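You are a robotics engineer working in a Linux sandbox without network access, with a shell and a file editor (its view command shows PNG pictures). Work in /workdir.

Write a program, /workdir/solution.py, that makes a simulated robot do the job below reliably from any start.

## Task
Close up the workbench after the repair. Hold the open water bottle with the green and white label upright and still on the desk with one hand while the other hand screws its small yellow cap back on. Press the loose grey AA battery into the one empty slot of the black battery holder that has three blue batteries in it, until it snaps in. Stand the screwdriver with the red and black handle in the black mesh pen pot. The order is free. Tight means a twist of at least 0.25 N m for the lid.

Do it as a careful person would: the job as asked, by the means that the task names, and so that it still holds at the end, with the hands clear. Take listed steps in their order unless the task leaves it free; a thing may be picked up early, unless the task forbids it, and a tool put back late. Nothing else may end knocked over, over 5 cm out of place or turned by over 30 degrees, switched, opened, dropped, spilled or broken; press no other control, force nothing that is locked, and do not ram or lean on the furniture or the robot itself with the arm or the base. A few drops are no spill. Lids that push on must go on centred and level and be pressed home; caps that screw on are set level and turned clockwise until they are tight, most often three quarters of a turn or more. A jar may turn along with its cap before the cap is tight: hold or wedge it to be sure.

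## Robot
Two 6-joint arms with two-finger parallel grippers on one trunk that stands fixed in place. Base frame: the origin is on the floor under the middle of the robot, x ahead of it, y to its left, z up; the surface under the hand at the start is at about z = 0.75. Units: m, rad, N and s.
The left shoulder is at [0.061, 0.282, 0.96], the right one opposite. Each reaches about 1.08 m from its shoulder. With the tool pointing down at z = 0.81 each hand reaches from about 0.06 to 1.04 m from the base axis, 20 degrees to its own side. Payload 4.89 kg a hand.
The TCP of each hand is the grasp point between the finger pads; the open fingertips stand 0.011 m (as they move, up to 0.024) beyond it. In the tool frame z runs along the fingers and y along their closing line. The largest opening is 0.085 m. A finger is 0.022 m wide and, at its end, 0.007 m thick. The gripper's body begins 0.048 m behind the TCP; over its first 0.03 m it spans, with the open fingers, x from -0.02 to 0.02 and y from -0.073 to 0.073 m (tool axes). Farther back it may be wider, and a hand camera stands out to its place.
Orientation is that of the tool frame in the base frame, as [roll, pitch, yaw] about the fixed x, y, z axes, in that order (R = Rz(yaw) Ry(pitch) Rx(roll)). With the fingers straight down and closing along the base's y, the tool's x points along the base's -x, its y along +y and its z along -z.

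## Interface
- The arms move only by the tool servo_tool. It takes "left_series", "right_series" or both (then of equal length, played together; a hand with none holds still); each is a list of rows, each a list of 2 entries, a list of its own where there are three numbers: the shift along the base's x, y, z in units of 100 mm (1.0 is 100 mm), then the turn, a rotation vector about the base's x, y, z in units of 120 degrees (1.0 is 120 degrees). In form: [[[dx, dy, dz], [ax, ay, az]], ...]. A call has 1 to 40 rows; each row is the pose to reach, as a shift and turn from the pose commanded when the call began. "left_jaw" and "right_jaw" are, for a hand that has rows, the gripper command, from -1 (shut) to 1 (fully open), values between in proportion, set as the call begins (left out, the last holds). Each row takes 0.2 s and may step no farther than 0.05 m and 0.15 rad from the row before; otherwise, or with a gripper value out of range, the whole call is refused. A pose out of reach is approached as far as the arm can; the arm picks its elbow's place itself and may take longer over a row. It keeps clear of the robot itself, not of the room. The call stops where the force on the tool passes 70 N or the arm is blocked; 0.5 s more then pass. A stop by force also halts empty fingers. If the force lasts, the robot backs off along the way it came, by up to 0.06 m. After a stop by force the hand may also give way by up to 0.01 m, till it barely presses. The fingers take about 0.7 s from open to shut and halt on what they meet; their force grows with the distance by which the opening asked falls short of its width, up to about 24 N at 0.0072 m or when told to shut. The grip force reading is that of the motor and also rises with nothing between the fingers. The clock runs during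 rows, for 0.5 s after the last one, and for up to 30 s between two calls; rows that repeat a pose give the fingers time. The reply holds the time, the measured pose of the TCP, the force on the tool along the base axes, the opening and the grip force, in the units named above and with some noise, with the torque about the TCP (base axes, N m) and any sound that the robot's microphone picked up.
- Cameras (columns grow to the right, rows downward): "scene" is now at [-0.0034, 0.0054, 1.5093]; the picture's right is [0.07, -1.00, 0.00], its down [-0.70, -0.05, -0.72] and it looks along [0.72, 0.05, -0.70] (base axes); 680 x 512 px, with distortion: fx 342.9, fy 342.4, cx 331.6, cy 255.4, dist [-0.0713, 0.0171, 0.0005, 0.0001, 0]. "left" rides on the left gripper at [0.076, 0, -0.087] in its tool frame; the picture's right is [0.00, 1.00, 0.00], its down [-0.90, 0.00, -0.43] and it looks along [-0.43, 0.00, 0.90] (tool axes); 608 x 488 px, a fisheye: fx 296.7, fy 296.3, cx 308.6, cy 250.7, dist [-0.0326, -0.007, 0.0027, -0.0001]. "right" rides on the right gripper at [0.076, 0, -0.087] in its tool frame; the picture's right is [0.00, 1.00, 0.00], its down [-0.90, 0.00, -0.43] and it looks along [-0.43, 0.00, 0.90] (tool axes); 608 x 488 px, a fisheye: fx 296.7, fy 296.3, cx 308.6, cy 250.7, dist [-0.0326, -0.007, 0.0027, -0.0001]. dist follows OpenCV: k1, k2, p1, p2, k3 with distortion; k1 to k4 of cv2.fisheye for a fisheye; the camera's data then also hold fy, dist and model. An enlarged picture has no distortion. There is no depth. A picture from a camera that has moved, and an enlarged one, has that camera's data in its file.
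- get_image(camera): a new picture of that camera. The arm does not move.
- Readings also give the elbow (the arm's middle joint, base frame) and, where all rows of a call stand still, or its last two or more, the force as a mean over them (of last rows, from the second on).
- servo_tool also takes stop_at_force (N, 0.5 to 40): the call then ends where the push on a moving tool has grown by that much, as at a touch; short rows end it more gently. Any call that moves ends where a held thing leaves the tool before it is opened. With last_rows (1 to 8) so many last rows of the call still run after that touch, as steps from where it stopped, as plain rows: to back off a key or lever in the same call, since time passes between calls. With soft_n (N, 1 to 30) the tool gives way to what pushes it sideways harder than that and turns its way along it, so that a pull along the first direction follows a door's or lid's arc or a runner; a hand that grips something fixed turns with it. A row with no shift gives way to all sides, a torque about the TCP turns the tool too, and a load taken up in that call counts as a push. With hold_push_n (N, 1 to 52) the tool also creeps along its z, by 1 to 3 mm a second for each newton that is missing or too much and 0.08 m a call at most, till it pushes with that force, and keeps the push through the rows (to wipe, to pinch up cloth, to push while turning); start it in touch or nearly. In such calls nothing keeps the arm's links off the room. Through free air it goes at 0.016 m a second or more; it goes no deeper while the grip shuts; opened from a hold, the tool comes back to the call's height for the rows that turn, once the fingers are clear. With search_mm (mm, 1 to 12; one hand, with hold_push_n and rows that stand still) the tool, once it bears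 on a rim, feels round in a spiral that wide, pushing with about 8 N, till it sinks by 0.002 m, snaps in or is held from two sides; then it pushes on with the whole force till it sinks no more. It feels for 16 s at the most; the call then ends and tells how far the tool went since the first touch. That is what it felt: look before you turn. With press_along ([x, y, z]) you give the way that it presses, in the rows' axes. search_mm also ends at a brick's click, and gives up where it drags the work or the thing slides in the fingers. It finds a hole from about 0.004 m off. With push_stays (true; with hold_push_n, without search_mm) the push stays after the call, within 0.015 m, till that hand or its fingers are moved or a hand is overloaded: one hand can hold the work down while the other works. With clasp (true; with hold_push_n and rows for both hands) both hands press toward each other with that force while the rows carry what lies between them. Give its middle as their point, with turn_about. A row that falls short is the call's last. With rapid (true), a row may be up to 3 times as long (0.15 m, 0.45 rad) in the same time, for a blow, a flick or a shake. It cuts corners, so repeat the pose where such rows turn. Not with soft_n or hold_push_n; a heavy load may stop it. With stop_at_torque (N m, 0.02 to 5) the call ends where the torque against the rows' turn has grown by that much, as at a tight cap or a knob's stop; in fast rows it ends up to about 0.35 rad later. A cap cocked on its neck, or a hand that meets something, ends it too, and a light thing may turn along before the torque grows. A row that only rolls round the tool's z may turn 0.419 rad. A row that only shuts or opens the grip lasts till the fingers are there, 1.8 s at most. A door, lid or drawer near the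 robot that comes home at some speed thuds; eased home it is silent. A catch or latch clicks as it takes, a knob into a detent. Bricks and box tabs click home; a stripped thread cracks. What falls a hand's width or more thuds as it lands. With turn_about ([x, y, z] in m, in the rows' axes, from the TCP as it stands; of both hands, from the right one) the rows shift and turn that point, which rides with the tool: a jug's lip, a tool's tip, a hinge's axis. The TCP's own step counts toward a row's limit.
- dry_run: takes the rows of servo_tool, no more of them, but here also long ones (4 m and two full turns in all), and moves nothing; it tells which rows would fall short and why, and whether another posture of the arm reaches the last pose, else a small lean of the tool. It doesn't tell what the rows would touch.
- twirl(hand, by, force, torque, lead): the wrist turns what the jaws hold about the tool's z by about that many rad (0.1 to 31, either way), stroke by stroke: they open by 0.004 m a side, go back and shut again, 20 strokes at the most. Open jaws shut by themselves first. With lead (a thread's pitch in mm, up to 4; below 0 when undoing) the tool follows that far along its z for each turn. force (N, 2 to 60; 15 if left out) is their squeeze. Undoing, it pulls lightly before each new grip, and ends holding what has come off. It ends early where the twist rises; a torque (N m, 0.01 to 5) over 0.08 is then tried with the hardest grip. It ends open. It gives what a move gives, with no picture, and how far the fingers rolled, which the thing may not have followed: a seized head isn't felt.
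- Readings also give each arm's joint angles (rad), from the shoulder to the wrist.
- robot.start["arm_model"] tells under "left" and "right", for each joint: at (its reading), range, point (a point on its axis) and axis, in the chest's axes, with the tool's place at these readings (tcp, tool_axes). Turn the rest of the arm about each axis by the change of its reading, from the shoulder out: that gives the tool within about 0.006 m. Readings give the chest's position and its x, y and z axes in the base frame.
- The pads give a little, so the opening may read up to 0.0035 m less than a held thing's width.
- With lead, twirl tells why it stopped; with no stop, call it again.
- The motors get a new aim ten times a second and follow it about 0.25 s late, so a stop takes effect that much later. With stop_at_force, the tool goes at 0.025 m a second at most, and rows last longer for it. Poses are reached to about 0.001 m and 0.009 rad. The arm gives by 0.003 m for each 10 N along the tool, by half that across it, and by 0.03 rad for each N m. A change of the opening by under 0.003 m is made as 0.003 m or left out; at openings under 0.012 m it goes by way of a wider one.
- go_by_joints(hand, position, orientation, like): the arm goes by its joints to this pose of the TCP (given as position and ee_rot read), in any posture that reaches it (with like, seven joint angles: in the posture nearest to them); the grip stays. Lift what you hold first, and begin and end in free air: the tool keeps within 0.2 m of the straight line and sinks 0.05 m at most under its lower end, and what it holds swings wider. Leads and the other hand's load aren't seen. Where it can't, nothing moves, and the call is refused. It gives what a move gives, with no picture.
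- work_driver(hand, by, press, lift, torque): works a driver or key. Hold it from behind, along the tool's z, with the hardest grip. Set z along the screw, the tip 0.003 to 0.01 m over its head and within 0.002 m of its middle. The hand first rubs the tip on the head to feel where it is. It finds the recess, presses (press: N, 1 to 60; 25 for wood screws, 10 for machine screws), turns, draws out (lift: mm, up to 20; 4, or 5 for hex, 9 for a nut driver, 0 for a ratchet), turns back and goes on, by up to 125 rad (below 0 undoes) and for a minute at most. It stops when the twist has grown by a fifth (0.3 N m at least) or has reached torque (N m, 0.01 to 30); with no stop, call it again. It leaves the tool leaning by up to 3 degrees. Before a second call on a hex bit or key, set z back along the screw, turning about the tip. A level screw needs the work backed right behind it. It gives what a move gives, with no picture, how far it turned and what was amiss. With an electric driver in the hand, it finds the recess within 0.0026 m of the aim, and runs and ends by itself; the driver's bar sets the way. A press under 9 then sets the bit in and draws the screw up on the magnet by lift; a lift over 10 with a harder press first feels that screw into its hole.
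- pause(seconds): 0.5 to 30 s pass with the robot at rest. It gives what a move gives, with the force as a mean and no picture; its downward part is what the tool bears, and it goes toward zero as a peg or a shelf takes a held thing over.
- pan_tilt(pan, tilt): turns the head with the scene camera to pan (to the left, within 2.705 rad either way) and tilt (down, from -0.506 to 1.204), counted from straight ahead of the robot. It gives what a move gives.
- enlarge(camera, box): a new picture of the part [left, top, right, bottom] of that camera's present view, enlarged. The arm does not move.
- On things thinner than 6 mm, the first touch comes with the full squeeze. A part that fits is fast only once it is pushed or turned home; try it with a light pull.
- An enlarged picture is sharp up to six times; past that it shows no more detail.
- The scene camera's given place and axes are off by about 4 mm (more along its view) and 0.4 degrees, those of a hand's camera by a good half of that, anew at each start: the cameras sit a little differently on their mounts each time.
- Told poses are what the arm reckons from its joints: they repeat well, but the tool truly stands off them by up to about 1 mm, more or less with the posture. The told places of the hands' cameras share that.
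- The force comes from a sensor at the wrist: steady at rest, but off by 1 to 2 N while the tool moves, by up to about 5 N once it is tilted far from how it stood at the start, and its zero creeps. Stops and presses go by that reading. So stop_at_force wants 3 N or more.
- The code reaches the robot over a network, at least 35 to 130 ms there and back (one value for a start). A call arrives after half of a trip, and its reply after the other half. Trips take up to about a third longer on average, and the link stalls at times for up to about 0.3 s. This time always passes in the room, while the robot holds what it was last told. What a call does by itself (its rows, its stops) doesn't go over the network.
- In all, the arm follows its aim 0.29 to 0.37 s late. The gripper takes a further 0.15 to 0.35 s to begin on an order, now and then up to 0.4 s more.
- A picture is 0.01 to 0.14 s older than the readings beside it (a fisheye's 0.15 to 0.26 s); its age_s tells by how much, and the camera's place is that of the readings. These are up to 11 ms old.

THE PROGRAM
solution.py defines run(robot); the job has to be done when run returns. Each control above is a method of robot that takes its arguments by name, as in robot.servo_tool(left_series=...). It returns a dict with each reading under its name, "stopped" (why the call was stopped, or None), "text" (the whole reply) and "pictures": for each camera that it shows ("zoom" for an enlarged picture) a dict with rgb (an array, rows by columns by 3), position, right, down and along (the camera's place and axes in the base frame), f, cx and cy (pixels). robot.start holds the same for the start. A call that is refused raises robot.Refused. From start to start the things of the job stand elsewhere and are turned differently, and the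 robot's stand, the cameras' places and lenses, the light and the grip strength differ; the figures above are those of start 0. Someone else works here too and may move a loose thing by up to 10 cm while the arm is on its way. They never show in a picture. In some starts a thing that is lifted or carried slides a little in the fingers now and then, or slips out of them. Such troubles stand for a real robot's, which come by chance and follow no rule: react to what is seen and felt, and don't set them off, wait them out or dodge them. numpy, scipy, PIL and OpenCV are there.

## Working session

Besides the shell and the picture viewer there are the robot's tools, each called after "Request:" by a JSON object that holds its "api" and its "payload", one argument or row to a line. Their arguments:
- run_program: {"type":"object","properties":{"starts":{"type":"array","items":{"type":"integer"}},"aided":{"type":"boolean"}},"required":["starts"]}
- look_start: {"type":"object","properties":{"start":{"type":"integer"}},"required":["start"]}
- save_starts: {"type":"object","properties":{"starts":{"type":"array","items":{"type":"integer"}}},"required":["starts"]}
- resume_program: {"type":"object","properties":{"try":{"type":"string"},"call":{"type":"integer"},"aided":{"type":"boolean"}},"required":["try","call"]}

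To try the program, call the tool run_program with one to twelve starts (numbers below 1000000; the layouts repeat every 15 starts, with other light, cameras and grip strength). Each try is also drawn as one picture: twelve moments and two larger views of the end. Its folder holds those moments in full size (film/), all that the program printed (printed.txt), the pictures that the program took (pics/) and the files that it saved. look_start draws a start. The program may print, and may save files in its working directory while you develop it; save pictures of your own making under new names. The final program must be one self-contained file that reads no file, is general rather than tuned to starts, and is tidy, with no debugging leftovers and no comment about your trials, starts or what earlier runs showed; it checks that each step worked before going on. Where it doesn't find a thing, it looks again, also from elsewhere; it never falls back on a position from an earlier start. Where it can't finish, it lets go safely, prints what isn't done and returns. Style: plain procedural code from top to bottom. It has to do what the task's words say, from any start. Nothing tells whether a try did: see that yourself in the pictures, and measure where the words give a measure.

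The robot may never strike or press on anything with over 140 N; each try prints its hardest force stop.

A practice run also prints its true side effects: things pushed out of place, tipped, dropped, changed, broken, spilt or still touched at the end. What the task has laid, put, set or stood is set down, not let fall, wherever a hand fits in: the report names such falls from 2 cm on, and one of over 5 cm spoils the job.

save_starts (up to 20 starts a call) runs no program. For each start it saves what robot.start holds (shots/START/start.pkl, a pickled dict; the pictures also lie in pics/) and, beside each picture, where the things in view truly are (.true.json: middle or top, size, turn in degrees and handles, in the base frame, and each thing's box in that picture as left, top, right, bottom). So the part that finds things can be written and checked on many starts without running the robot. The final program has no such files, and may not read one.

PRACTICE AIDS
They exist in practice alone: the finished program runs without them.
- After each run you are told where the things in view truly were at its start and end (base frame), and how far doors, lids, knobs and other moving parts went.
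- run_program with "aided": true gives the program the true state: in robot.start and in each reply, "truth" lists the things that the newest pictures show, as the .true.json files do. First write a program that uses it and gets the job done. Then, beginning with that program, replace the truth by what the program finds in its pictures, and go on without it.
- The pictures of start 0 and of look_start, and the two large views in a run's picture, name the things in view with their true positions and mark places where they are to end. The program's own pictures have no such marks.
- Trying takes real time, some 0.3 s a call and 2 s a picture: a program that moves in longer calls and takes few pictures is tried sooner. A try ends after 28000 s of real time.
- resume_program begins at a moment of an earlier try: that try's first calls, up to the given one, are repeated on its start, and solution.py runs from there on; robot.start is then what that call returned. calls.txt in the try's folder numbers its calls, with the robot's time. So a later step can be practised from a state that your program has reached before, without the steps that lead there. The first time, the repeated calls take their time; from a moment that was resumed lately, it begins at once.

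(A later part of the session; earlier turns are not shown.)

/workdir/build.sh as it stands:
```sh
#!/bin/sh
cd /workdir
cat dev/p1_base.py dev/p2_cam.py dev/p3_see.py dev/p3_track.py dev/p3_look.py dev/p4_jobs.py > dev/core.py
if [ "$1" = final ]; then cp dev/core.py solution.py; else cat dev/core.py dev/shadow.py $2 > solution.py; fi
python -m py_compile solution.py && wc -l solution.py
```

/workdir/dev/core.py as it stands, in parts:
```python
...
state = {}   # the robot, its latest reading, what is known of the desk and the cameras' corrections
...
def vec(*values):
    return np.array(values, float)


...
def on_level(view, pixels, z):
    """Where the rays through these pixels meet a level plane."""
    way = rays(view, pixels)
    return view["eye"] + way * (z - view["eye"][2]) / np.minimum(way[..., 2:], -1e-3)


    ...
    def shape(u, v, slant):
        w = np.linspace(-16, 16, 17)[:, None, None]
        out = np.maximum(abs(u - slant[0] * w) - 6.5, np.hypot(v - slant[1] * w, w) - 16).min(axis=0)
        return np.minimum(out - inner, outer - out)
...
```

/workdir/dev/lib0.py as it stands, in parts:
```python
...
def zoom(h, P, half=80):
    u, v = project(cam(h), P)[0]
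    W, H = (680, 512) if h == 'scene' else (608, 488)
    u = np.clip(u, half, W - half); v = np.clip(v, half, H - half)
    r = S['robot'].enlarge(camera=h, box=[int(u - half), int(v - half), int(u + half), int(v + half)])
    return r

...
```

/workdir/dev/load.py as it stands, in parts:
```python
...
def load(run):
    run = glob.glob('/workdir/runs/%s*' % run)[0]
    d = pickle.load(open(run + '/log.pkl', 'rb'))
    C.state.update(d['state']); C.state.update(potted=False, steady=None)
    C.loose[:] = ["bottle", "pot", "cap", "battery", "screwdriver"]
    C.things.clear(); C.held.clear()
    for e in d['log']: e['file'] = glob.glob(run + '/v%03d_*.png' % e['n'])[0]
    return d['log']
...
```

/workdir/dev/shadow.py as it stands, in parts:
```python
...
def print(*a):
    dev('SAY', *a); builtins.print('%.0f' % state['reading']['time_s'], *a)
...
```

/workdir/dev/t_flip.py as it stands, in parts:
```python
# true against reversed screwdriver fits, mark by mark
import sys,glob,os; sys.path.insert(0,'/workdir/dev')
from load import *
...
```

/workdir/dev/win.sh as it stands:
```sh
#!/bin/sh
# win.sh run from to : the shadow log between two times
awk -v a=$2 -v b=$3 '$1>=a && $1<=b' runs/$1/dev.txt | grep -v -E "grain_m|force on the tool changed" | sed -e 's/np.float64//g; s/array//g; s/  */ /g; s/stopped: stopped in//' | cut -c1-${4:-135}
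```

View /workdir/runs/027_start105/film.png

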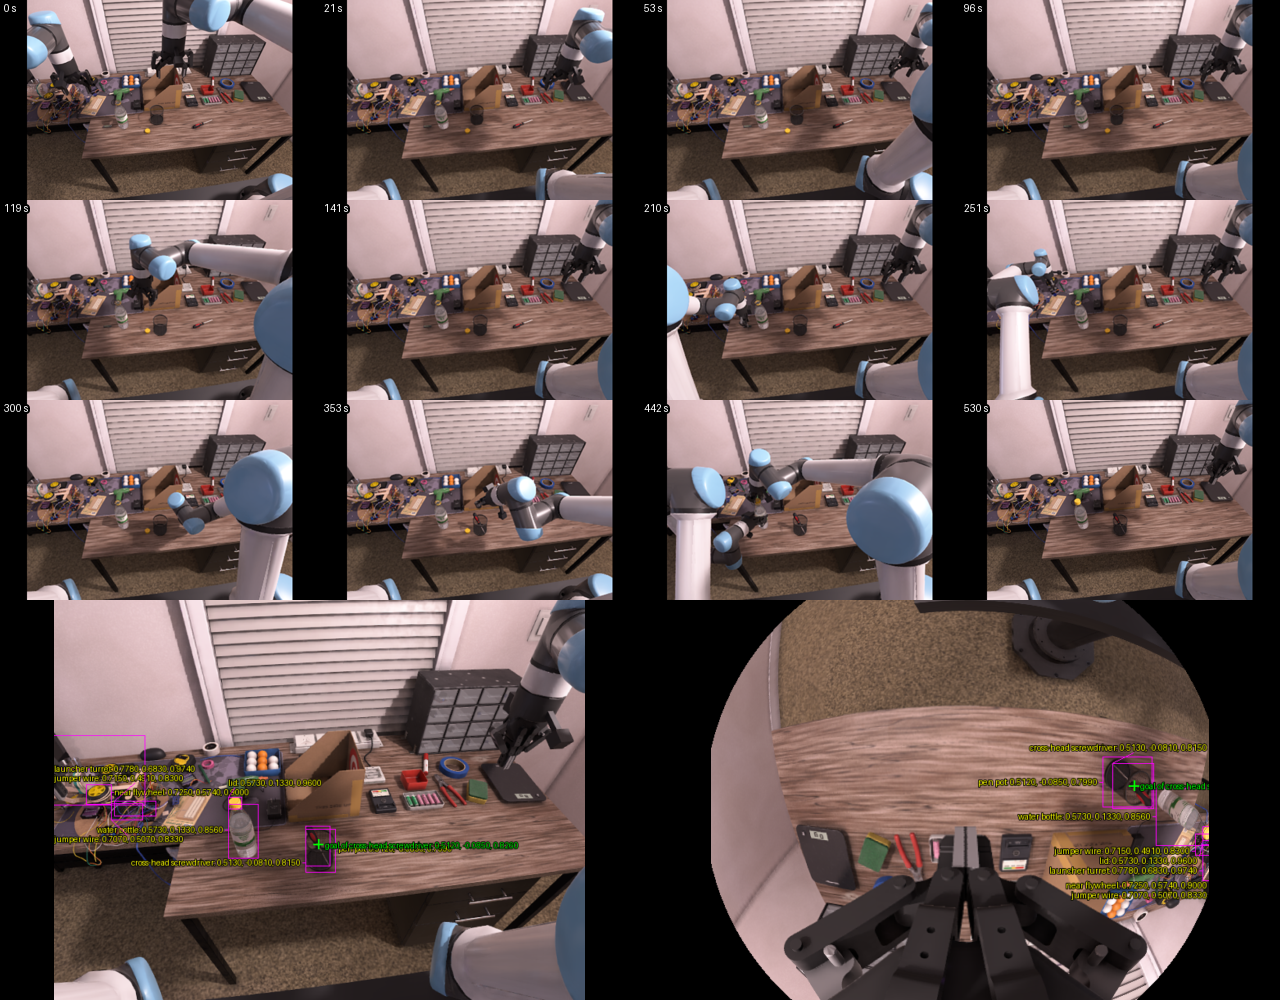

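```bash
cd /workdir && grep -v -E "servo_tool$|enlarge$" runs/027_start105/calls.txt; ls runs/027_start105/pics | head -80 | tr '\n' ' '; ls runs/027_start105/film; cat dev/shadow.py
```

```text
187 487.1 s twirl
000_left.json 000_left.png 000_right.json 000_right.png 000_scene.json 000_scene.png 005_zoom.json 005_zoom.png 008_zoom.json 008_zoom.png 012_zoom.json 012_zoom.png 014_zoom.json 014_zoom.png 018_zoom.json 018_zoom.png 021_zoom.json 021_zoom.png 024_zoom.json 024_zoom.png 028_zoom.json 028_zoom.png 031_zoom.json 031_zoom.png 034_zoom.json 034_zoom.png 042_zoom.json 042_zoom.png 043_zoom.json 043_zoom.png 045_zoom.json 045_zoom.png 056_zoom.json 056_zoom.png 059_zoom.json 059_zoom.png 061_zoom.json 061_zoom.png 065_zoom.json 065_zoom.png 067_zoom.json 067_zoom.png 070_zoom.json 070_zoom.png 074_zoom.json 074_zoom.png 079_zoom.json 079_zoom.png 081_zoom.json 081_zoom.png 084_zoom.json 084_zoom.png 088_zoom.json 088_zoom.png 090_zoom.json 090_zoom.png 091_zoom.json 091_zoom.png 095_zoom.json 095_zoom.png 096_zoom.json 096_zoom.png 099_zoom.json 099_zoom.png 100_zoom.json 100_zoom.png 103_zoom.json 103_zoom.png 127_zoom.json 127_zoom.png 129_zoom.json 129_zoom.png 132_zoom.json 132_zoom.png 137_zoom.json 137_zoom.png 139_zoom.json 139_zoom.png 142_zoom.json 142_zoom.png 00_0s.png
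01_21s.png
02_53s.png
03_96s.png
04_119s.png
05_141s.png
06_210s.png
07_251s.png
08_300s.png
09_353s.png
10_442s.png
11_530s.png


# ---- development only: logs against the truth, never used for control
import pickle, builtins, time, sys, traceback
LOG = []
def dev(*a):
    with open('dev.txt', 'a') as f:
        builtins.print('%6.1f' % state['reading']['time_s'], *a, file=f)
def print(*a):
    dev('SAY', *a); builtins.print('%.0f' % state['reading']['time_s'], *a)
NAMES = {'bottle': 'water bottle', 'cap': 'lid', 'pot': 'pen pot', 'screwdriver': 'cross-head screwdriver', 'battery': 'AA battery', 'holder': "spare holder's second slot"}
TRUE = {}
def mm(v): return np.round(np.asarray(v) * 1000, 1)
_command = command
def command(name, **arguments):
    reply = _command(name, **arguments)
    if 'truth' in reply and reply.get('pictures'):
        state['truth'] = reply['truth']
        for key, full in NAMES.items():
            ts = [t for t in reply['truth'] if t['name'] == full]
            hand = [h for h in held if held[h]['name'] == key]
            was = carried(hand[0])['at'] if hand else np.array(TRUE[key]['centre']) if key in TRUE else None
            if key == 'battery':
                ts = [t for t in ts if (t['centre'][2] < 0.7585 and t['centre'][1] > -0.3) or was is not None and np.linalg.norm(np.array(t['centre']) - was) < 0.013]
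            if ts:
                t = min(ts, key=lambda t: np.linalg.norm(np.array(t['centre']) - was) if was is not None else 0)
                if key in TRUE and key not in [h['name'] for h in held.values()] and np.linalg.norm(np.array(t['centre']) - TRUE[key]['centre']) > 0.006:
                    dev('TRUE MOVE', key, TRUE[key]['centre'], 'seen at %.0f' % TRUE[key]['t'], '->', t['centre'], t['yaw'], t['tilt'])
                TRUE[key] = dict(t, t=state['reading']['time_s'], n=state.get('n', 0) + 1)
        state['n'] = state.get('n', 0) + 1
    if 'left_position' in reply:
        notes = [l for l in reply['text'].split('\n') if not l.startswith(('left', 'right', 'chest', 'head', 'time_s'))]
        if notes or reply['stopped']:
            dev('   ', name, [n[:90] for n in notes])
    return reply
def fresh(name):
    return TRUE[name] if name in TRUE and TRUE[name]['n'] == state['n'] else None
_enlarged = enlarged
def enlarged(camera, middle, half):
    view = _enlarged(camera, middle, half)
    callers = [f.name for f in traceback.extract_stack()][::-1]
    tag = [c for c in callers if c not in ('enlarged', 'hand_view', 'head_view', '_close_view')][0].strip('_<>')
    view['n'] = len(LOG)
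    LOG.append(dict(tag=tag, callers=callers[:7], view={k: v for k, v in view.items() if k != 'rgb'}, truth=state.get('truth'), true={k: dict(v) for k, v in TRUE.items()},
                    poses={h: pose(h) for h in HANDS}, opening={h: float(reading(h, 'opening')) for h in HANDS}, time=state['reading']['time_s'], n=len(LOG), finds=[],
                    held={h: {k: v for k, v in x.items() if k != 'view'} for h, x in held.items()}))
    cv2.imwrite('v%03d_%s.png' % (len(LOG) - 1, tag), view['rgb'][:, :, ::-1])
    return view
_detect = detect
def detect(view, name, middle, reach, look=None):
    sure, thing = _detect(view, name, middle, reach, look)
    if look is None: return sure, thing
    e = LOG[view['n']]; t = e['true'].get(name)
    e['finds'].append(dict(name=name, look=look, middle=middle, reach=reach, sure=sure, **thing))
    if reach < 0.2 and sure > 0 or sure > 0.9:
        err = mm((thing['at'] - t['centre'])[:2]) if t else None
        ang = (np.degrees(bearing(thing['axis'])) - t['yaw'] + 180 * (name == 'screwdriver') + 180) % 360 - 180 if t and look in TURNS else 0
        dev('find v%d' % view['n'], view['camera'][0], look, 'reach %.3f sure %.2f' % (reach, sure), 'err', err, '%.1f' % ang, *(('tilt', t['tilt']) if t and name == 'cap' else ()))
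    return sure, thing
_matches = matches
def matches(view, look, *a):
    found = _matches(view, look, *a)
    if look == 'hollow': dev('hollow v%d %.2f' % (view['n'], found[0][0]), 'tilt', TRUE['cap']['tilt'])
    return found
_follow = follow
def follow(hand):
    _follow(hand)
    h = held[hand]; t = fresh(h['name']); c = carried(hand); p, fr = pose(hand)
    dev('follow v%d' % (len(LOG) - 1), h['name'], 'slid', mm(h['at'] - h['first']['at']), '%.1f deg roll %.0f q %.2f' % (*np.degrees(state['slide'][0][2:]), state['slide'][1]),
        'elev %.1f' % np.degrees(np.arcsin(c['axis'][2])), *(('err', mm(fr.T @ (c['at'] - t['centre'])), 'tilt', t['tilt'], 'at', t['centre']) if t else ()))
_slide_between = slide_between
def slide_between(*a):
    state['slide'] = _slide_between(*a)
    return state['slide']
def logged(name, show):
    inner = globals()[name]
    def outer(*a, **k):
        result = inner(*a, **k)
        dev(name, show(result, *a))
        return result
    outer.__name__ = name
    globals()[name] = outer
logged('fit_mount', lambda r, *a: (mm(LENS_AXES @ r[:3]), np.round(np.degrees(r[3:]), 2)))
logged('grain_matches', lambda r, *a: len(r))
logged('map_desk', lambda r, *a: (round(state['back'], 3), np.round(state['strip'], 2), len(state['bare']), {k: np.round(v, 2) for k, v in state['cast'].items()}))
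logged('touch_top', lambda r, *a: mm(r))
logged('rim_darkness', lambda r, *a: round(r, 2))
logged('red_over_pot', lambda r, *a: r)
logged('tighten', lambda r, h: (r, reading(h, 'torque'), reading(h, 'force')))
logged('feel_towards', lambda r, h, p: (r, mm(pose(h)[0] - p), 'tip', mm(tips(h)), 'held', mm(carried(h)['at'][2] - 0.75) if h in held else None))
logged('press_home', lambda r, h: mm(tips(h) - 0.03))
for _name in ('plan_grasp', 'plan_hold', 'plan_pot', 'plan_rest'):
    logged(_name, lambda r, h, *a: (h, 'room %.3f' % r[1], np.round(r[2][0][1][:, 2], 2) if r[2] else None, np.round(r[2][0][1][:, 0], 2) if r[2] else None))
for _name in ('survey', 'cap_bottle', 'fit_battery', 'stand_screwdriver', 'put_down'):
    logged(_name, lambda r, *a: 'DONE cpu %.0f' % time.process_time())
_run = run
def run(robot):
    for camera in ('left', 'right', 'scene'):
        if camera not in (robot.start.get('pictures') or {}):
            robot.start['pictures'] = dict(robot.start.get('pictures') or {}, **robot.get_image(camera=camera)['pictures'])
    try:
        _run(robot)
    finally:
        pickle.dump(dict(log=LOG, state={k: v for k, v in state.items() if k in ('mount', 'cast', 'back', 'strip', 'bare', 'desk')}), open('log.pkl', 'wb'))
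```

```bash
cd /workdir && cp solution.py /tmp/w/final_027.py && ./build.sh
```

```text
1597 solution.py
```

Request:
{"api": "run_program", "payload": {
  "starts": [105],
  "aided": true
}}

```text
start 105: the program ran to its end; ended at 437 s after 183 calls; force stops 0; side effects: none; picture: runs/028_start105/film.png
truly, at the start (base frame, m): water bottle middle [0.572, 0.132, 0.856], turned -77.0 degrees; cross-head screwdriver middle [0.52, -0.352, 0.759], turned 107.0 degrees; pen pot middle [0.589, -0.075, 0.799], turned -18.0 degrees; AA battery middle [0.57, 0.23, 0.757], turned -90.0 degrees; adapter cord middle [0.655, 0.234, 0.752]; jumper wire middle [0.715, 0.491, 0.83]; jumper wire middle [0.707, 0.507, 0.833]; barrel plug middle [0.681, 0.441, 0.758], turned -178.0 degrees; near flywheel middle [0.725, 0.574, 0.9], turned to -0.0 degrees (shut 0.0, open 360.0); lid middle [0.51, -0.01, 0.756], turned -90.0 degrees; hot glue stick middle [0.768, 0.312, 0.763], turned -16.0 degrees; hot glue stick middle [0.771, 0.323, 0.763], turned -16.0 degrees
truly, at the end (base frame, m): water bottle middle [0.573, 0.133, 0.856], turned -76.0 degrees; cross-head screwdriver middle [0.591, -0.072, 0.815], turned 46.0 degrees; pen pot middle [0.589, -0.075, 0.799], turned -18.0 degrees; near flywheel middle [0.725, 0.574, 0.9], turned to -0.0 degrees (shut 0.0, open 360.0); lid middle [0.573, 0.133, 0.96], turned 92.0 degrees; jumper wire middle [0.707, 0.507, 0.833]; jumper wire middle [0.715, 0.491, 0.83]; launcher turret middle [0.778, 0.683, 0.974], turned to 0.0 degrees (shut 0.0, open 30.0)
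truly, parts that move: near flywheel turns from 0 (shut) to 360 (open) degrees: -0 at the start, -0 to -0 on the way, -0 at the end; launcher turret turns from 0 (shut) to 30 (open) degrees: 0 at the start, 0 to 0 on the way, 0 at the end; test button slides from 0 (shut) to 2 (open) mm: -0 at the start, -0 to -0 on the way, -0 at the end; tester needle turns from 0 (shut) to 84 (open) degrees: 0 at the start, 0 to 0 on the way, 0 at the end; far flywheel turns from 0 (shut) to 360 (open) degrees: -0 at the start, -0 to -0 on the way, -0 at the end; tape measure hook slides from 0 (shut) to 58 (open) mm: -0 at the start, -0 to -0 on the way, -0 at the end
```

```bash
cd /workdir && dev/win.sh 028_start105 90 135 170; python - <<'E'
import cv2,numpy as np,json
r='runs/027_start105/'
a=[cv2.imread(r+'film/'+f) for f in ('03_96s.png','04_119s.png')]
print(a[0].shape)
b=[cv2.resize(cv2.imread(r+'pics/%03d_zoom.png'%n),(340,340)) for n in (42,43,45,56)]
top=np.hstack([cv2.resize(x,(680,512)) for x in a]); 
cv2.imwrite('/tmp/w/a.png',np.vstack([top,np.hstack(b)]))
for n in (42,43,45,56):
    j=json.load(open(r+'pics/%03d_zoom.json'%n)); print(n,{k:j[k] for k in j if k in('position','along','time_s','camera')})
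E
```

```text
 100.0 plan_hold ('left', 'room 0.030', ([ 0.81, -0.47, -0.36]), ([-0.31, 0.18, -0.93]))
 100.0 plan_hold ('right', 'room 0.030', ([ 0.72, 0.6 , -0.36]), ([-0.27, -0.23, -0.93]))
 106.5 find v10 r bottle reach 0.010 sure 2.36 err [-1. 1.1] 0.0
 106.5 find v10 r battery reach 0.010 sure 1.77 err [-0.4 2.6] 0.0
 106.5 find v10 r pot reach 0.010 sure 1.73 err [3.1 2. ] 0.0
 106.5 find v10 r cap reach 0.010 sure 1.58 err [0.5 1.6] 0.0 tilt 0
 106.5 find v10 r wheel reach 0.010 sure 0.99 err [1.4 2.3] -70.9 tilt 0
 106.5 hollow v11 0.00 tilt 0
 106.5 plan_grasp ('right', 'room 0.028', ([ 0., 0., -1.]), ([-0.77, 0.64, 0. ]))
 111.7 find v12 r cap reach 0.008 sure 1.53 err [1.5 0.7] 0.0 tilt 0
 115.9 find v13 r cap reach 0.008 sure 1.57 err [1.5 0.3] 0.0 tilt 0
 120.6 feel_towards (False, ([-0.1, -0.3, -0.1]), 'tip', (5.0), 'held', None)
 124.1 follow v15 cap slid [-0. 0. 0.] -0.2 deg roll 0 q 0.99 elev 89.7 err [-1.4 0.2 0.5] tilt 0 at [0.51, -0.009, 0.782]
 130.4 find v16 r battery reach 0.010 sure 1.97 err [0. 1.4] 0.0
 130.4 find v16 r pot reach 0.010 sure 2.19 err [1. 2.4] 0.0
 130.4 find v16 r bottle reach 0.010 sure 3.60 err [-0.1 0.7] 0.0
 130.4 find v17 r bottle reach 0.008 sure 2.41 err [0.3 1.1] 0.0
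 130.4 plan_hold ('left', 'room 0.030', ([ 0.81, -0.47, -0.36]), ([-0.31, 0.18, -0.93]))
(400, 640, 3)
42 {'position': [0.4389, -0.0359, 1.1964], 'along': [0.4018, 0.1458, -0.9041]}
43 {'position': [0.4389, -0.036, 1.1965], 'along': [0.4019, 0.1458, -0.904]}
45 {'position': [0.4512, 0.0396, 0.9415], 'along': [0.3325, -0.2781, -0.9012]}
56 {'position': [0.4386, 0.2695, 1.1975], 'along': [0.4282, -0.0008, -0.9037]}
```

View /tmp/w/a.png

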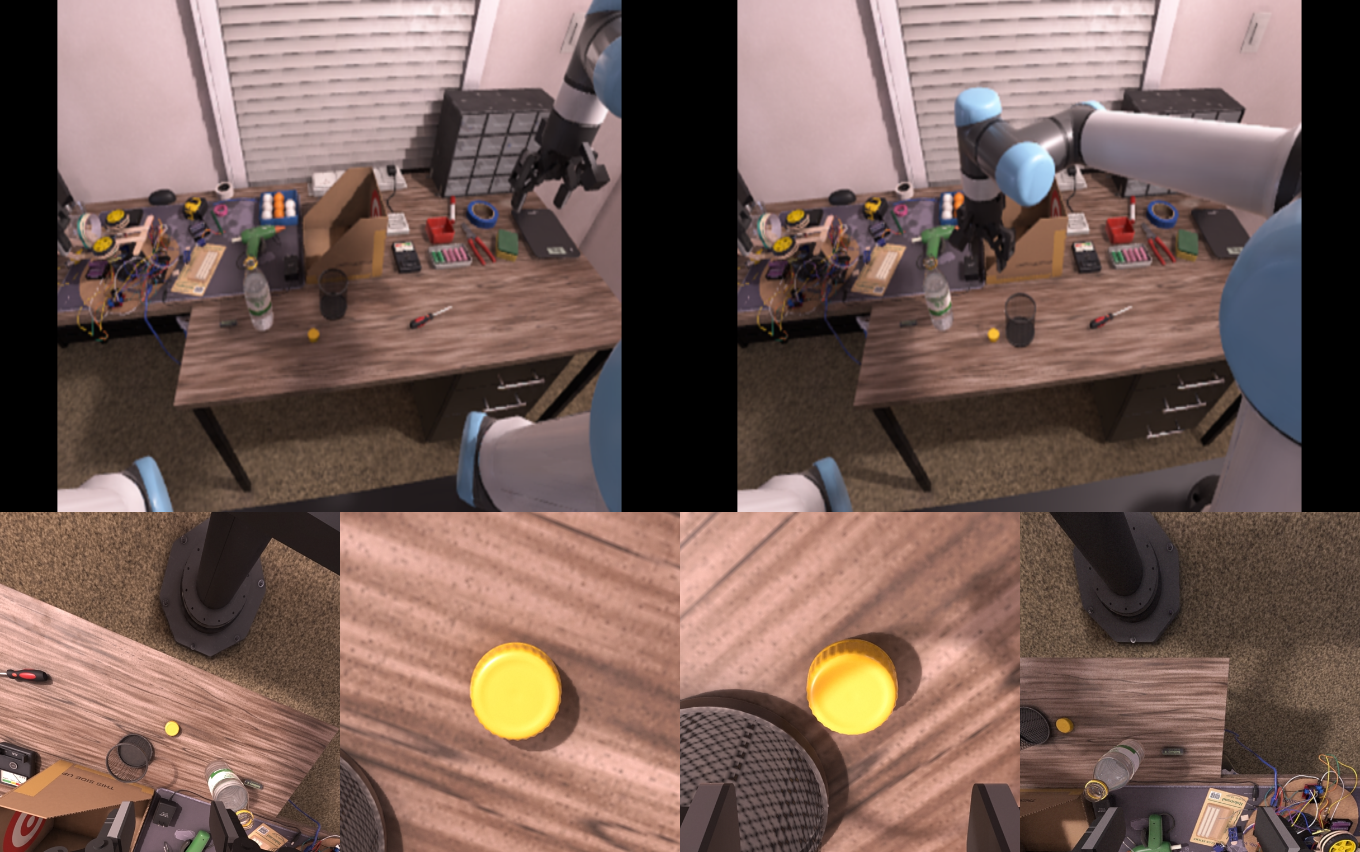

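```bash
cd /workdir && cat runs/027_start105/pics/043_zoom.json; cat > dev/t_moves.py <<'E'
# t_moves.py runs/... : where the things show in each wide picture of an unaided try
import sys, glob, json, cv2, numpy as np
sys.path.insert(0, '/workdir/dev')
import core as c
def load(f):
    j = json.load(open(f))
    return dict(rgb=cv2.imread(f[:-4] + 'png')[:, :, ::-1].copy(), camera='left', eye=np.array(j['position']),
                axes=np.column_stack([j['right'], j['down'], j['along']]), f=j['f'], centre=c.vec(j['cx'], j['cy']), n=int(f[-13:-10]))
for run in sys.argv[1:]:
    views = [load(f) for f in sorted(glob.glob(run + '/pics/*zoom.json'))]
    out = []
    for v in views:
        h, w = v['rgb'].shape[:2]
        fov = w / v['f'] / 2
        c.state.update(desk=0.75)
        at = c.on_level(v, c.vec(w / 2, h / 2), 0.757)
        if fov < 0.5 and 0.80 < v['eye'][2] < 0.99: out.append((v['n'], tuple(np.round(at[:2], 2).tolist())))
    seen = []
    for n, at in out:
        if not seen or np.hypot(*np.subtract(seen[-1][1], at)) > 0.025: seen.append((n, at))
    print(run[5:], seen)
E
python dev/t_moves.py runs/027_*
```

```text
{"position": [0.4389, -0.036, 1.1965], "right": [-0.3404, 0.9402, 0.0004], "down": [0.8501, 0.3076, 0.4275], "along": [0.4019, 0.1458, -0.904], "f": 2268.1, "cx": 300.7, "cy": 948.2, "age_s": 0.175}027_start105 [(45, (0.51, -0.01)), (81, (0.57, 0.23)), (99, (0.93, 0.36)), (100, (0.88, 0.45)), (103, (0.9, 0.4)), (137, (0.51, -0.32)), (156, (0.6, -0.05)), (168, (0.51, -0.0)), (180, (0.52, -0.05))]
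027_start106 [(46, (0.41, -0.11)), (58, (0.45, -0.11)), (136, (0.47, 0.13)), (181, (0.39, -0.38)), (192, (3.55, 8.54)), (213, (0.46, 0.13)), (221, (0.46, 0.1)), (222, (0.47, 0.14)), (229, (0.83, 0.27)), (230, (0.78, 0.35)), (233, (0.8, 0.3))]
027_start107 [(46, (0.51, -0.01)), (57, (0.53, -0.03)), (137, (0.57, 0.24)), (146, (0.57, 0.21)), (147, (0.57, 0.24)), (182, (0.48, -0.37)), (206, (0.71, -0.21)), (216, (0.57, 0.24)), (226, (0.57, 0.21)), (227, (0.57, 0.25)), (234, (0.93, 0.36)), (235, (0.88, 0.45)), (239, (0.91, 0.4))]
027_start108 [(47, (0.36, -0.01)), (149, (0.42, 0.23)), (170, (0.78, 0.36)), (171, (0.73, 0.45)), (175, (0.75, 0.4)), (206, (0.29, -0.26)), (218, (57.35, 174.44))]
027_start109 [(46, (0.36, -0.06)), (55, (0.38, -0.04)), (144, (0.42, 0.18)), (162, (0.78, 0.31)), (163, (0.73, 0.4)), (167, (0.76, 0.35)), (200, (0.29, -0.26)), (222, (0.4, -0.3))]
027_start110 [(48, (0.36, -0.06)), (57, (0.38, -0.04)), (135, (0.42, 0.18)), (145, (0.42, 0.15)), (146, (0.42, 0.19)), (153, (0.78, 0.31)), (154, (0.73, 0.4)), (156, (0.75, 0.35)), (190, (0.27, -0.2)), (210, (0.31, -0.46))]
027_start111 [(46, (0.36, -0.06)), (138, (0.42, 0.18)), (157, (0.78, 0.31)), (158, (0.73, 0.39)), (162, (0.76, 0.35)), (195, (0.39, -0.18)), (216, (0.43, -0.33))]
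027_start112 [(47, (0.31, -0.06)), (59, (0.33, -0.04)), (160, (0.37, 0.18)), (188, (0.27, 0.07)), (199, (0.27, 0.1)), (200, (0.27, 0.06)), (207, (0.73, 0.32)), (208, (0.68, 0.4)), (210, (0.7, 0.35)), (241, (0.32, -0.19)), (252, (144.63, 168.89))]
027_start113 [(56, (0.36, -0.06)), (137, (0.42, 0.19)), (147, (0.42, 0.16)), (148, (0.42, 0.19)), (155, (0.78, 0.31)), (156, (0.73, 0.39)), (158, (0.75, 0.35)), (191, (0.26, -0.19)), (201, (14.39, 170.57))]
027_start114 [(46, (0.31, -0.06)), (57, (0.33, -0.08)), (135, (0.37, 0.18)), (155, (0.36, 0.04)), (174, (0.73, 0.31)), (175, (0.67, 0.4)), (177, (0.7, 0.35)), (210, (0.31, -0.14)), (222, (144.38, 167.97))]
027_start115 [(46, (0.41, -0.06)), (57, (0.44, -0.05)), (138, (0.47, 0.18)), (156, (0.83, 0.31)), (157, (0.78, 0.4)), (159, (0.8, 0.35)), (195, (0.48, -0.37)), (214, (0.59, -0.15))]
027_start116 [(45, (0.51, -0.01)), (137, (0.57, 0.23)), (157, (0.93, 0.36)), (158, (0.88, 0.44)), (161, (0.9, 0.4)), (192, (0.46, -0.35)), (202, (56.84, 171.54))]
```

```bash
cd /workdir && cp -r dev /tmp/w/dev_027 && cat /tmp/w/ed.py && cat dev/t_sim.py && cat /tmp/w/simall.sh
```

```text
def sub(path, old, new, count=1):
    path='/workdir/dev/'+path
    s=open(path).read(); assert s.count(old)>=1, (path, old); open(path,'w').write(s.replace(old,new,count))
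def swap(path, start, end, new):
    path='/workdir/dev/'+path
    s=open(path).read(); a=s.index(start); b=s.index(end,a+1) if end else len(s)
    open(path,'w').write(s[:a]+new+s[b:])
# kinematic stand-in: runs the job's planning with faked senses. t_sim.py first last [v]
import sys, json, time, traceback, os, builtins
os.environ['OMP_NUM_THREADS']='1'; os.environ['OPENBLAS_NUM_THREADS']='1'
exec(open('/workdir/dev/core.py').read())
OFF={0:(0,0),1:(-.1,-.1),2:(0,0),3:(-.15,0),4:(-.15,-.05),5:(-.15,-.05),6:(-.15,-.05),7:(-.2,-.05),8:(-.15,-.05),9:(-.2,-.05),10:(-.1,-.05),11:(0,0),12:(0,0),13:(-.2,-.05),14:(0,0)}
W={}; SAID=[]; V=len(sys.argv)>3
def print(*a):
    SAID.append(' '.join(map(str,a)))
    if V: builtins.print(*a)
class Robot:
    class Refused(Exception): pass
def setpose(h,p,R):
    state['reading'][h+'_position']=p; state['reading'][h+'_ee_rot']=Rotation.from_matrix(R).as_euler('xyz')
RAD={'bottle':0.033,'pot':0.042,'cap':0.017,'battery':0.025,'screwdriver':0.07}
def pts(n,t):
    k={'battery':0.02,'screwdriver':0.065}.get(n,0); r={'battery':0.008,'screwdriver':0.01}.get(n,RAD[n])
    return np.array([t['at']+s*k*t['axis'] for s in np.linspace(-1,1,7)]),r
def free(n,t,margin):
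    P,r=pts(n,t); ox,oy=W['off']
    if P[:,0].min()<0.39+ox+r or P[:,0].max()>0.665+ox-r or P[:,1].max()>0.35+oy-r: return False
    for m,u in W['T'].items():
        if m!=n and m!='holder' and u['at'][2]<0.96 and m not in W['gone']:
            Q,q=pts(m,u)
            if np.linalg.norm(P[:,None,:2]-Q[:,:2],axis=2).min()<r+q+margin: return False
    return True
def scatter(n,at,far,turned,margin):
    rng=W['rng']
    for _ in range(200):
        axis=W['T'][n]['axis']
        if turned: axis=heading(rng.uniform(0,6.3)) if n!='cap' else [UP,-UP,-UP,heading(rng.uniform(0,6.3))][rng.integers(4)]
        t={'at':at_height(at+heading(rng.uniform(0,6.3))*rng.uniform(0.0 if turned else 0.04,far),MIDDLE_HEIGHT[look_of(n,axis)]),'axis':axis}
        if free(n,t,margin): W['T'][n]=t; break
    print('EVENT','slip' if turned else 'move',n,np.round(W['T'][n]['at'][:2]-W['off'],3),np.round(W['T'][n]['axis'],1))
def command(name,**a):
    r=state['reading']; r['stopped']=None; W['calls']+=1
    if name=='servo_tool':
        h='left' if 'left_series' in a else 'right'; p,fr=pose(h); rows=a[h+'_series']
        p2=p+np.array(rows[-1][0])*0.1; fr2=turn(np.array(rows[-1][1]),np.radians(120))@fr
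        if arm_posture(h,p2,fr2) is None: print('OUT OF REACH')
        setpose(h,p2,fr2)
        if h in W['in']:
            n,at,ax=W['in'][h]
            if p2[2]>0.93 and W['slips'].get(n,0)>0:
                W['slips'][n]-=1; del W['in'][h]; W['gone'].discard(n); r[h+'_opening']=0.0; scatter(n,W['T'][n]['at'],0.12,True,0.002)
        if h+'_jaw' in a:
            o=(a[h+'_jaw']+1)/2*0.085
            if h in W['in'] and o>WIDTH[W['in'][h][0]]:
                n,at,ax=W['in'].pop(h); t={'at':p+fr@at,'axis':fr@ax}
                if t['at'][2]<0.771 and t['at'][0]<0.7+W['off'][0]:
                    ax=t['axis']; t['axis']=np.round(ax[2])*UP if abs(ax[2])>0.7 else heading(bearing(ax)); W['T'][n]=t; W['gone'].discard(n); V and builtins.print('  laid',n,np.round(t['at'],2),np.round(t['axis'],1))
            near=[n for n in WIDTH if n not in W['gone'] and np.linalg.norm(W['T'][n]['at']-0.05*W['T'][n]['axis']*(n=='screwdriver')-p)<0.045]
            if o==0 and near:
                n=near[0]; t=W['T'][n]; W['in'][h]=(n,fr.T@(t['at']-p),fr.T@t['axis']); W['gone'].add(n); o=WIDTH[n]
            if h==state['steady']: o=max(o,0.062)
            r[h+'_opening']=o; r[h+'_grip_force']=20 if h in W['in'] else 0
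    return r
def hand_view(hand,point,radius): return {'camera':hand,'eye':pose(hand)[0]}
def head_view(*a): return {'camera':'scene'}
def balance(*a): pass
def close_view(*a): return None
def slide_between(*a): return np.zeros(4),1.0
def shows_hollow(h): return W['T']['cap']['axis'][2]<0
def red_over_pot(h): return True
def rim_darkness(view,end,out):
    h=list(W['in'])[0]; return 0.5*(out@(pose(h)[1]@W['in'][h][2])<0)
def detect(view,name,middle,reach,look=None):
    t=W['T'][name]
    if name in W['gone'] or np.abs(t['at']-middle)[:2].max()>reach+0.004: return 0.0,None
    axis=t['axis']
    if name in ('cap','battery') and name in things and axis@things[name]['axis']<0: axis=-axis
    return 2.0,{'at':t['at'].copy(),'axis':axis}
_feel=feel_towards
def feel_towards(hand,p,force=4.0,step=0.002):
    who=sys._getframe(1).f_code.co_name
    up={'put_down':0.015,'set_cap_on':0.007,'lay_in_slot':0.0045,'stand_screwdriver':0.015,'touch_top':0.012}.get(who,0)
    _feel(hand,p+up*UP); return up>0
def screw_cap_down(hand,neck,frame):
    touch_top(hand,neck,LOOSE_CAP_TOP,frame); straddle_cap(hand,neck); withdraw(hand,0.07)
def press_home(hand):
    touch_top(hand,things['holder']['at'],CELL_TOP,tool_frame(bearing(-things['holder']['axis']))); withdraw(hand,0.012)
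def map_desk(v):
    ox,oy=W['off']; xs=np.arange(0.385+ox+0.06,0.66+ox-0.05,0.03); ys=np.arange(-0.64,0.35+oy-0.06,0.034)
    state.update(back=0.662+ox,strip=(-0.56,0.28+oy),bare=np.array([[x,y,0.75] for y in ys for x in xs]))
def fit_mount(*a): return np.zeros(6)
def mounted(v,m): return v
_survey=survey
def survey():
    _survey()
    if W['move']: n=W['move']; W['move']=None; scatter(n,W['T'][n]['at'],0.1,False,0.02)
_require=require
def require(c,words):
    if not c:
        chain=[f.name for f in traceback.extract_stack()][2:-1]
        _require(False,words+' <'+'>'.join(chain[-4:]))
src=open('/workdir/dev/core.py').read(); a=src.index('def clearance'); body=src[a:src.index('\n\n\n',a)].replace('def clearance','def terms').replace('return min(0.25','return (0.25'); exec(body)
TERM='joint posts clutter stand deskG deskA mast pedestal selfUp fingerFore camFore barred other'.split()
def why(hand,place,o,around):
    t=terms(hand,*place,o,around)
    return 'unreach' if np.isscalar(t) else '%s %.3f'%(TERM[int(np.argmin(t))],min(t))
_route=route
def route(hand,start,end,o,around,step):
    room,poses=_route(hand,start,end,o,around,step)
    if room<0 and V:
        builtins.print('  route',hand,np.round(start[0],2),np.round(start[1][:,2],2),why(hand,start,o,around),'->',np.round(end[0],2),np.round(end[1][:,2],2),why(hand,end,o,around),'other',np.round(pose(OTHER[hand])[0],2))
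        builtins.print('   joints',*[np.round(arm_posture(hand,*x)[0],2) for x in (start,end) if arm_posture(hand,*x)])
        if poses:
            k=int(np.argmin([clearance(hand,*x,o,around) for x in poses])); builtins.print('   worst',k,len(poses),np.round(poses[k][0],2),why(hand,poses[k],o,around))
    return room,poses
_choose=choose
def choose(hand,options,o,around):
    r=_choose(hand,options,o,around)
    if V and r[1]<{'v':0.005,'vv':0.03,'vvv':1}[sys.argv[3]]: builtins.print('  choose',sys._getframe(1).f_code.co_name,hand,len(options),[why(hand,x,o,around) for x in r[2] or []],np.round(r[2][0][0],2) if r[2] else '',np.round(r[2][0][1][:,2],2) if r[2] else '')
    return r
for seed in range(int(sys.argv[1]),int(sys.argv[2])):
    s=seed%15; off=vec(*OFF[s],0); rng=np.random.default_rng(seed); SAID.clear()
    J={t['name']:t for t in json.load(open(f'/workdir/shots/{s}/pics/000_scene.true.json'))['things']}
    t=J['cross-head screwdriver']
    T={'battery':{'at':vec(0.57,0.23,0.757)+off,'axis':vec(0,-1,0)},'cap':{'at':vec(0.51,-0.01,0.7565)+off,'axis':UP},
       'bottle':{'at':vec(*J['water bottle']['centre'][:2],0.95),'axis':UP},'pot':{'at':vec(*J['pen pot']['centre']),'axis':UP},
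       'screwdriver':{'at':vec(*t['centre']),'axis':-heading(np.radians(t['yaw']))},'holder':{'at':vec(0.9217,0.3727,0.76)+off,'axis':heading(np.radians(122))}}
    W.update(T=T,off=off[:2],rng=rng,gone=set(),calls=0,slips={},move=None); W['in']={}
    if seed>=15:
        if (seed//15)%2: W['move']=list(RAD)[rng.integers(5)]
        else: W['slips']={list(WIDTH)[rng.integers(3)]:1+(rng.random()<0.3)}
    R=Robot(); R.start={}; state['reading']=R.start
    for h,p in (('left',vec(.63,.29,1.13)),('right',vec(.54,-.155,1.118))):
        setpose(h,p,tool_frame(np.pi)); R.start[h+'_opening']=0.085; R.start[h+'_grip_force']=0
    t0=time.time()
    try: run(R)
    except Exception: SAID.append('Not done CRASH '+traceback.format_exc()[-300:])
    bad=any(x.startswith('Not done') for x in SAID) or bool(held)
    short=[x.replace('Could not yet ','').replace('stand the screwdriver in the pot','S').replace('fit the battery','B').replace('cap the bottle','C') for x in SAID]
    builtins.print(seed,'L%d'%s,'FAIL' if bad else 'ok','%.0fs'%(time.time()-t0),' | '.join(dict.fromkeys(short)),flush=True)
#!/bin/sh
cd /workdir
a=${1:-0}; b=${2:-420}; m=$(( (a + b) / 2 ))
python dev/t_sim.py $a $m > /tmp/w/s1 2>&1 &
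python dev/t_sim.py $m $b > /tmp/w/s2 2>&1
wait
cat /tmp/w/s1 /tmp/w/s2 | grep -c ' ok '; cat /tmp/w/s1 /tmp/w/s2 | grep FAIL | cut -c1-420; cat /tmp/w/s1 /tmp/w/s2 | grep -o '\([CBS]\|hands\): [^<]*' | sort | uniq -c | sort -rn
```

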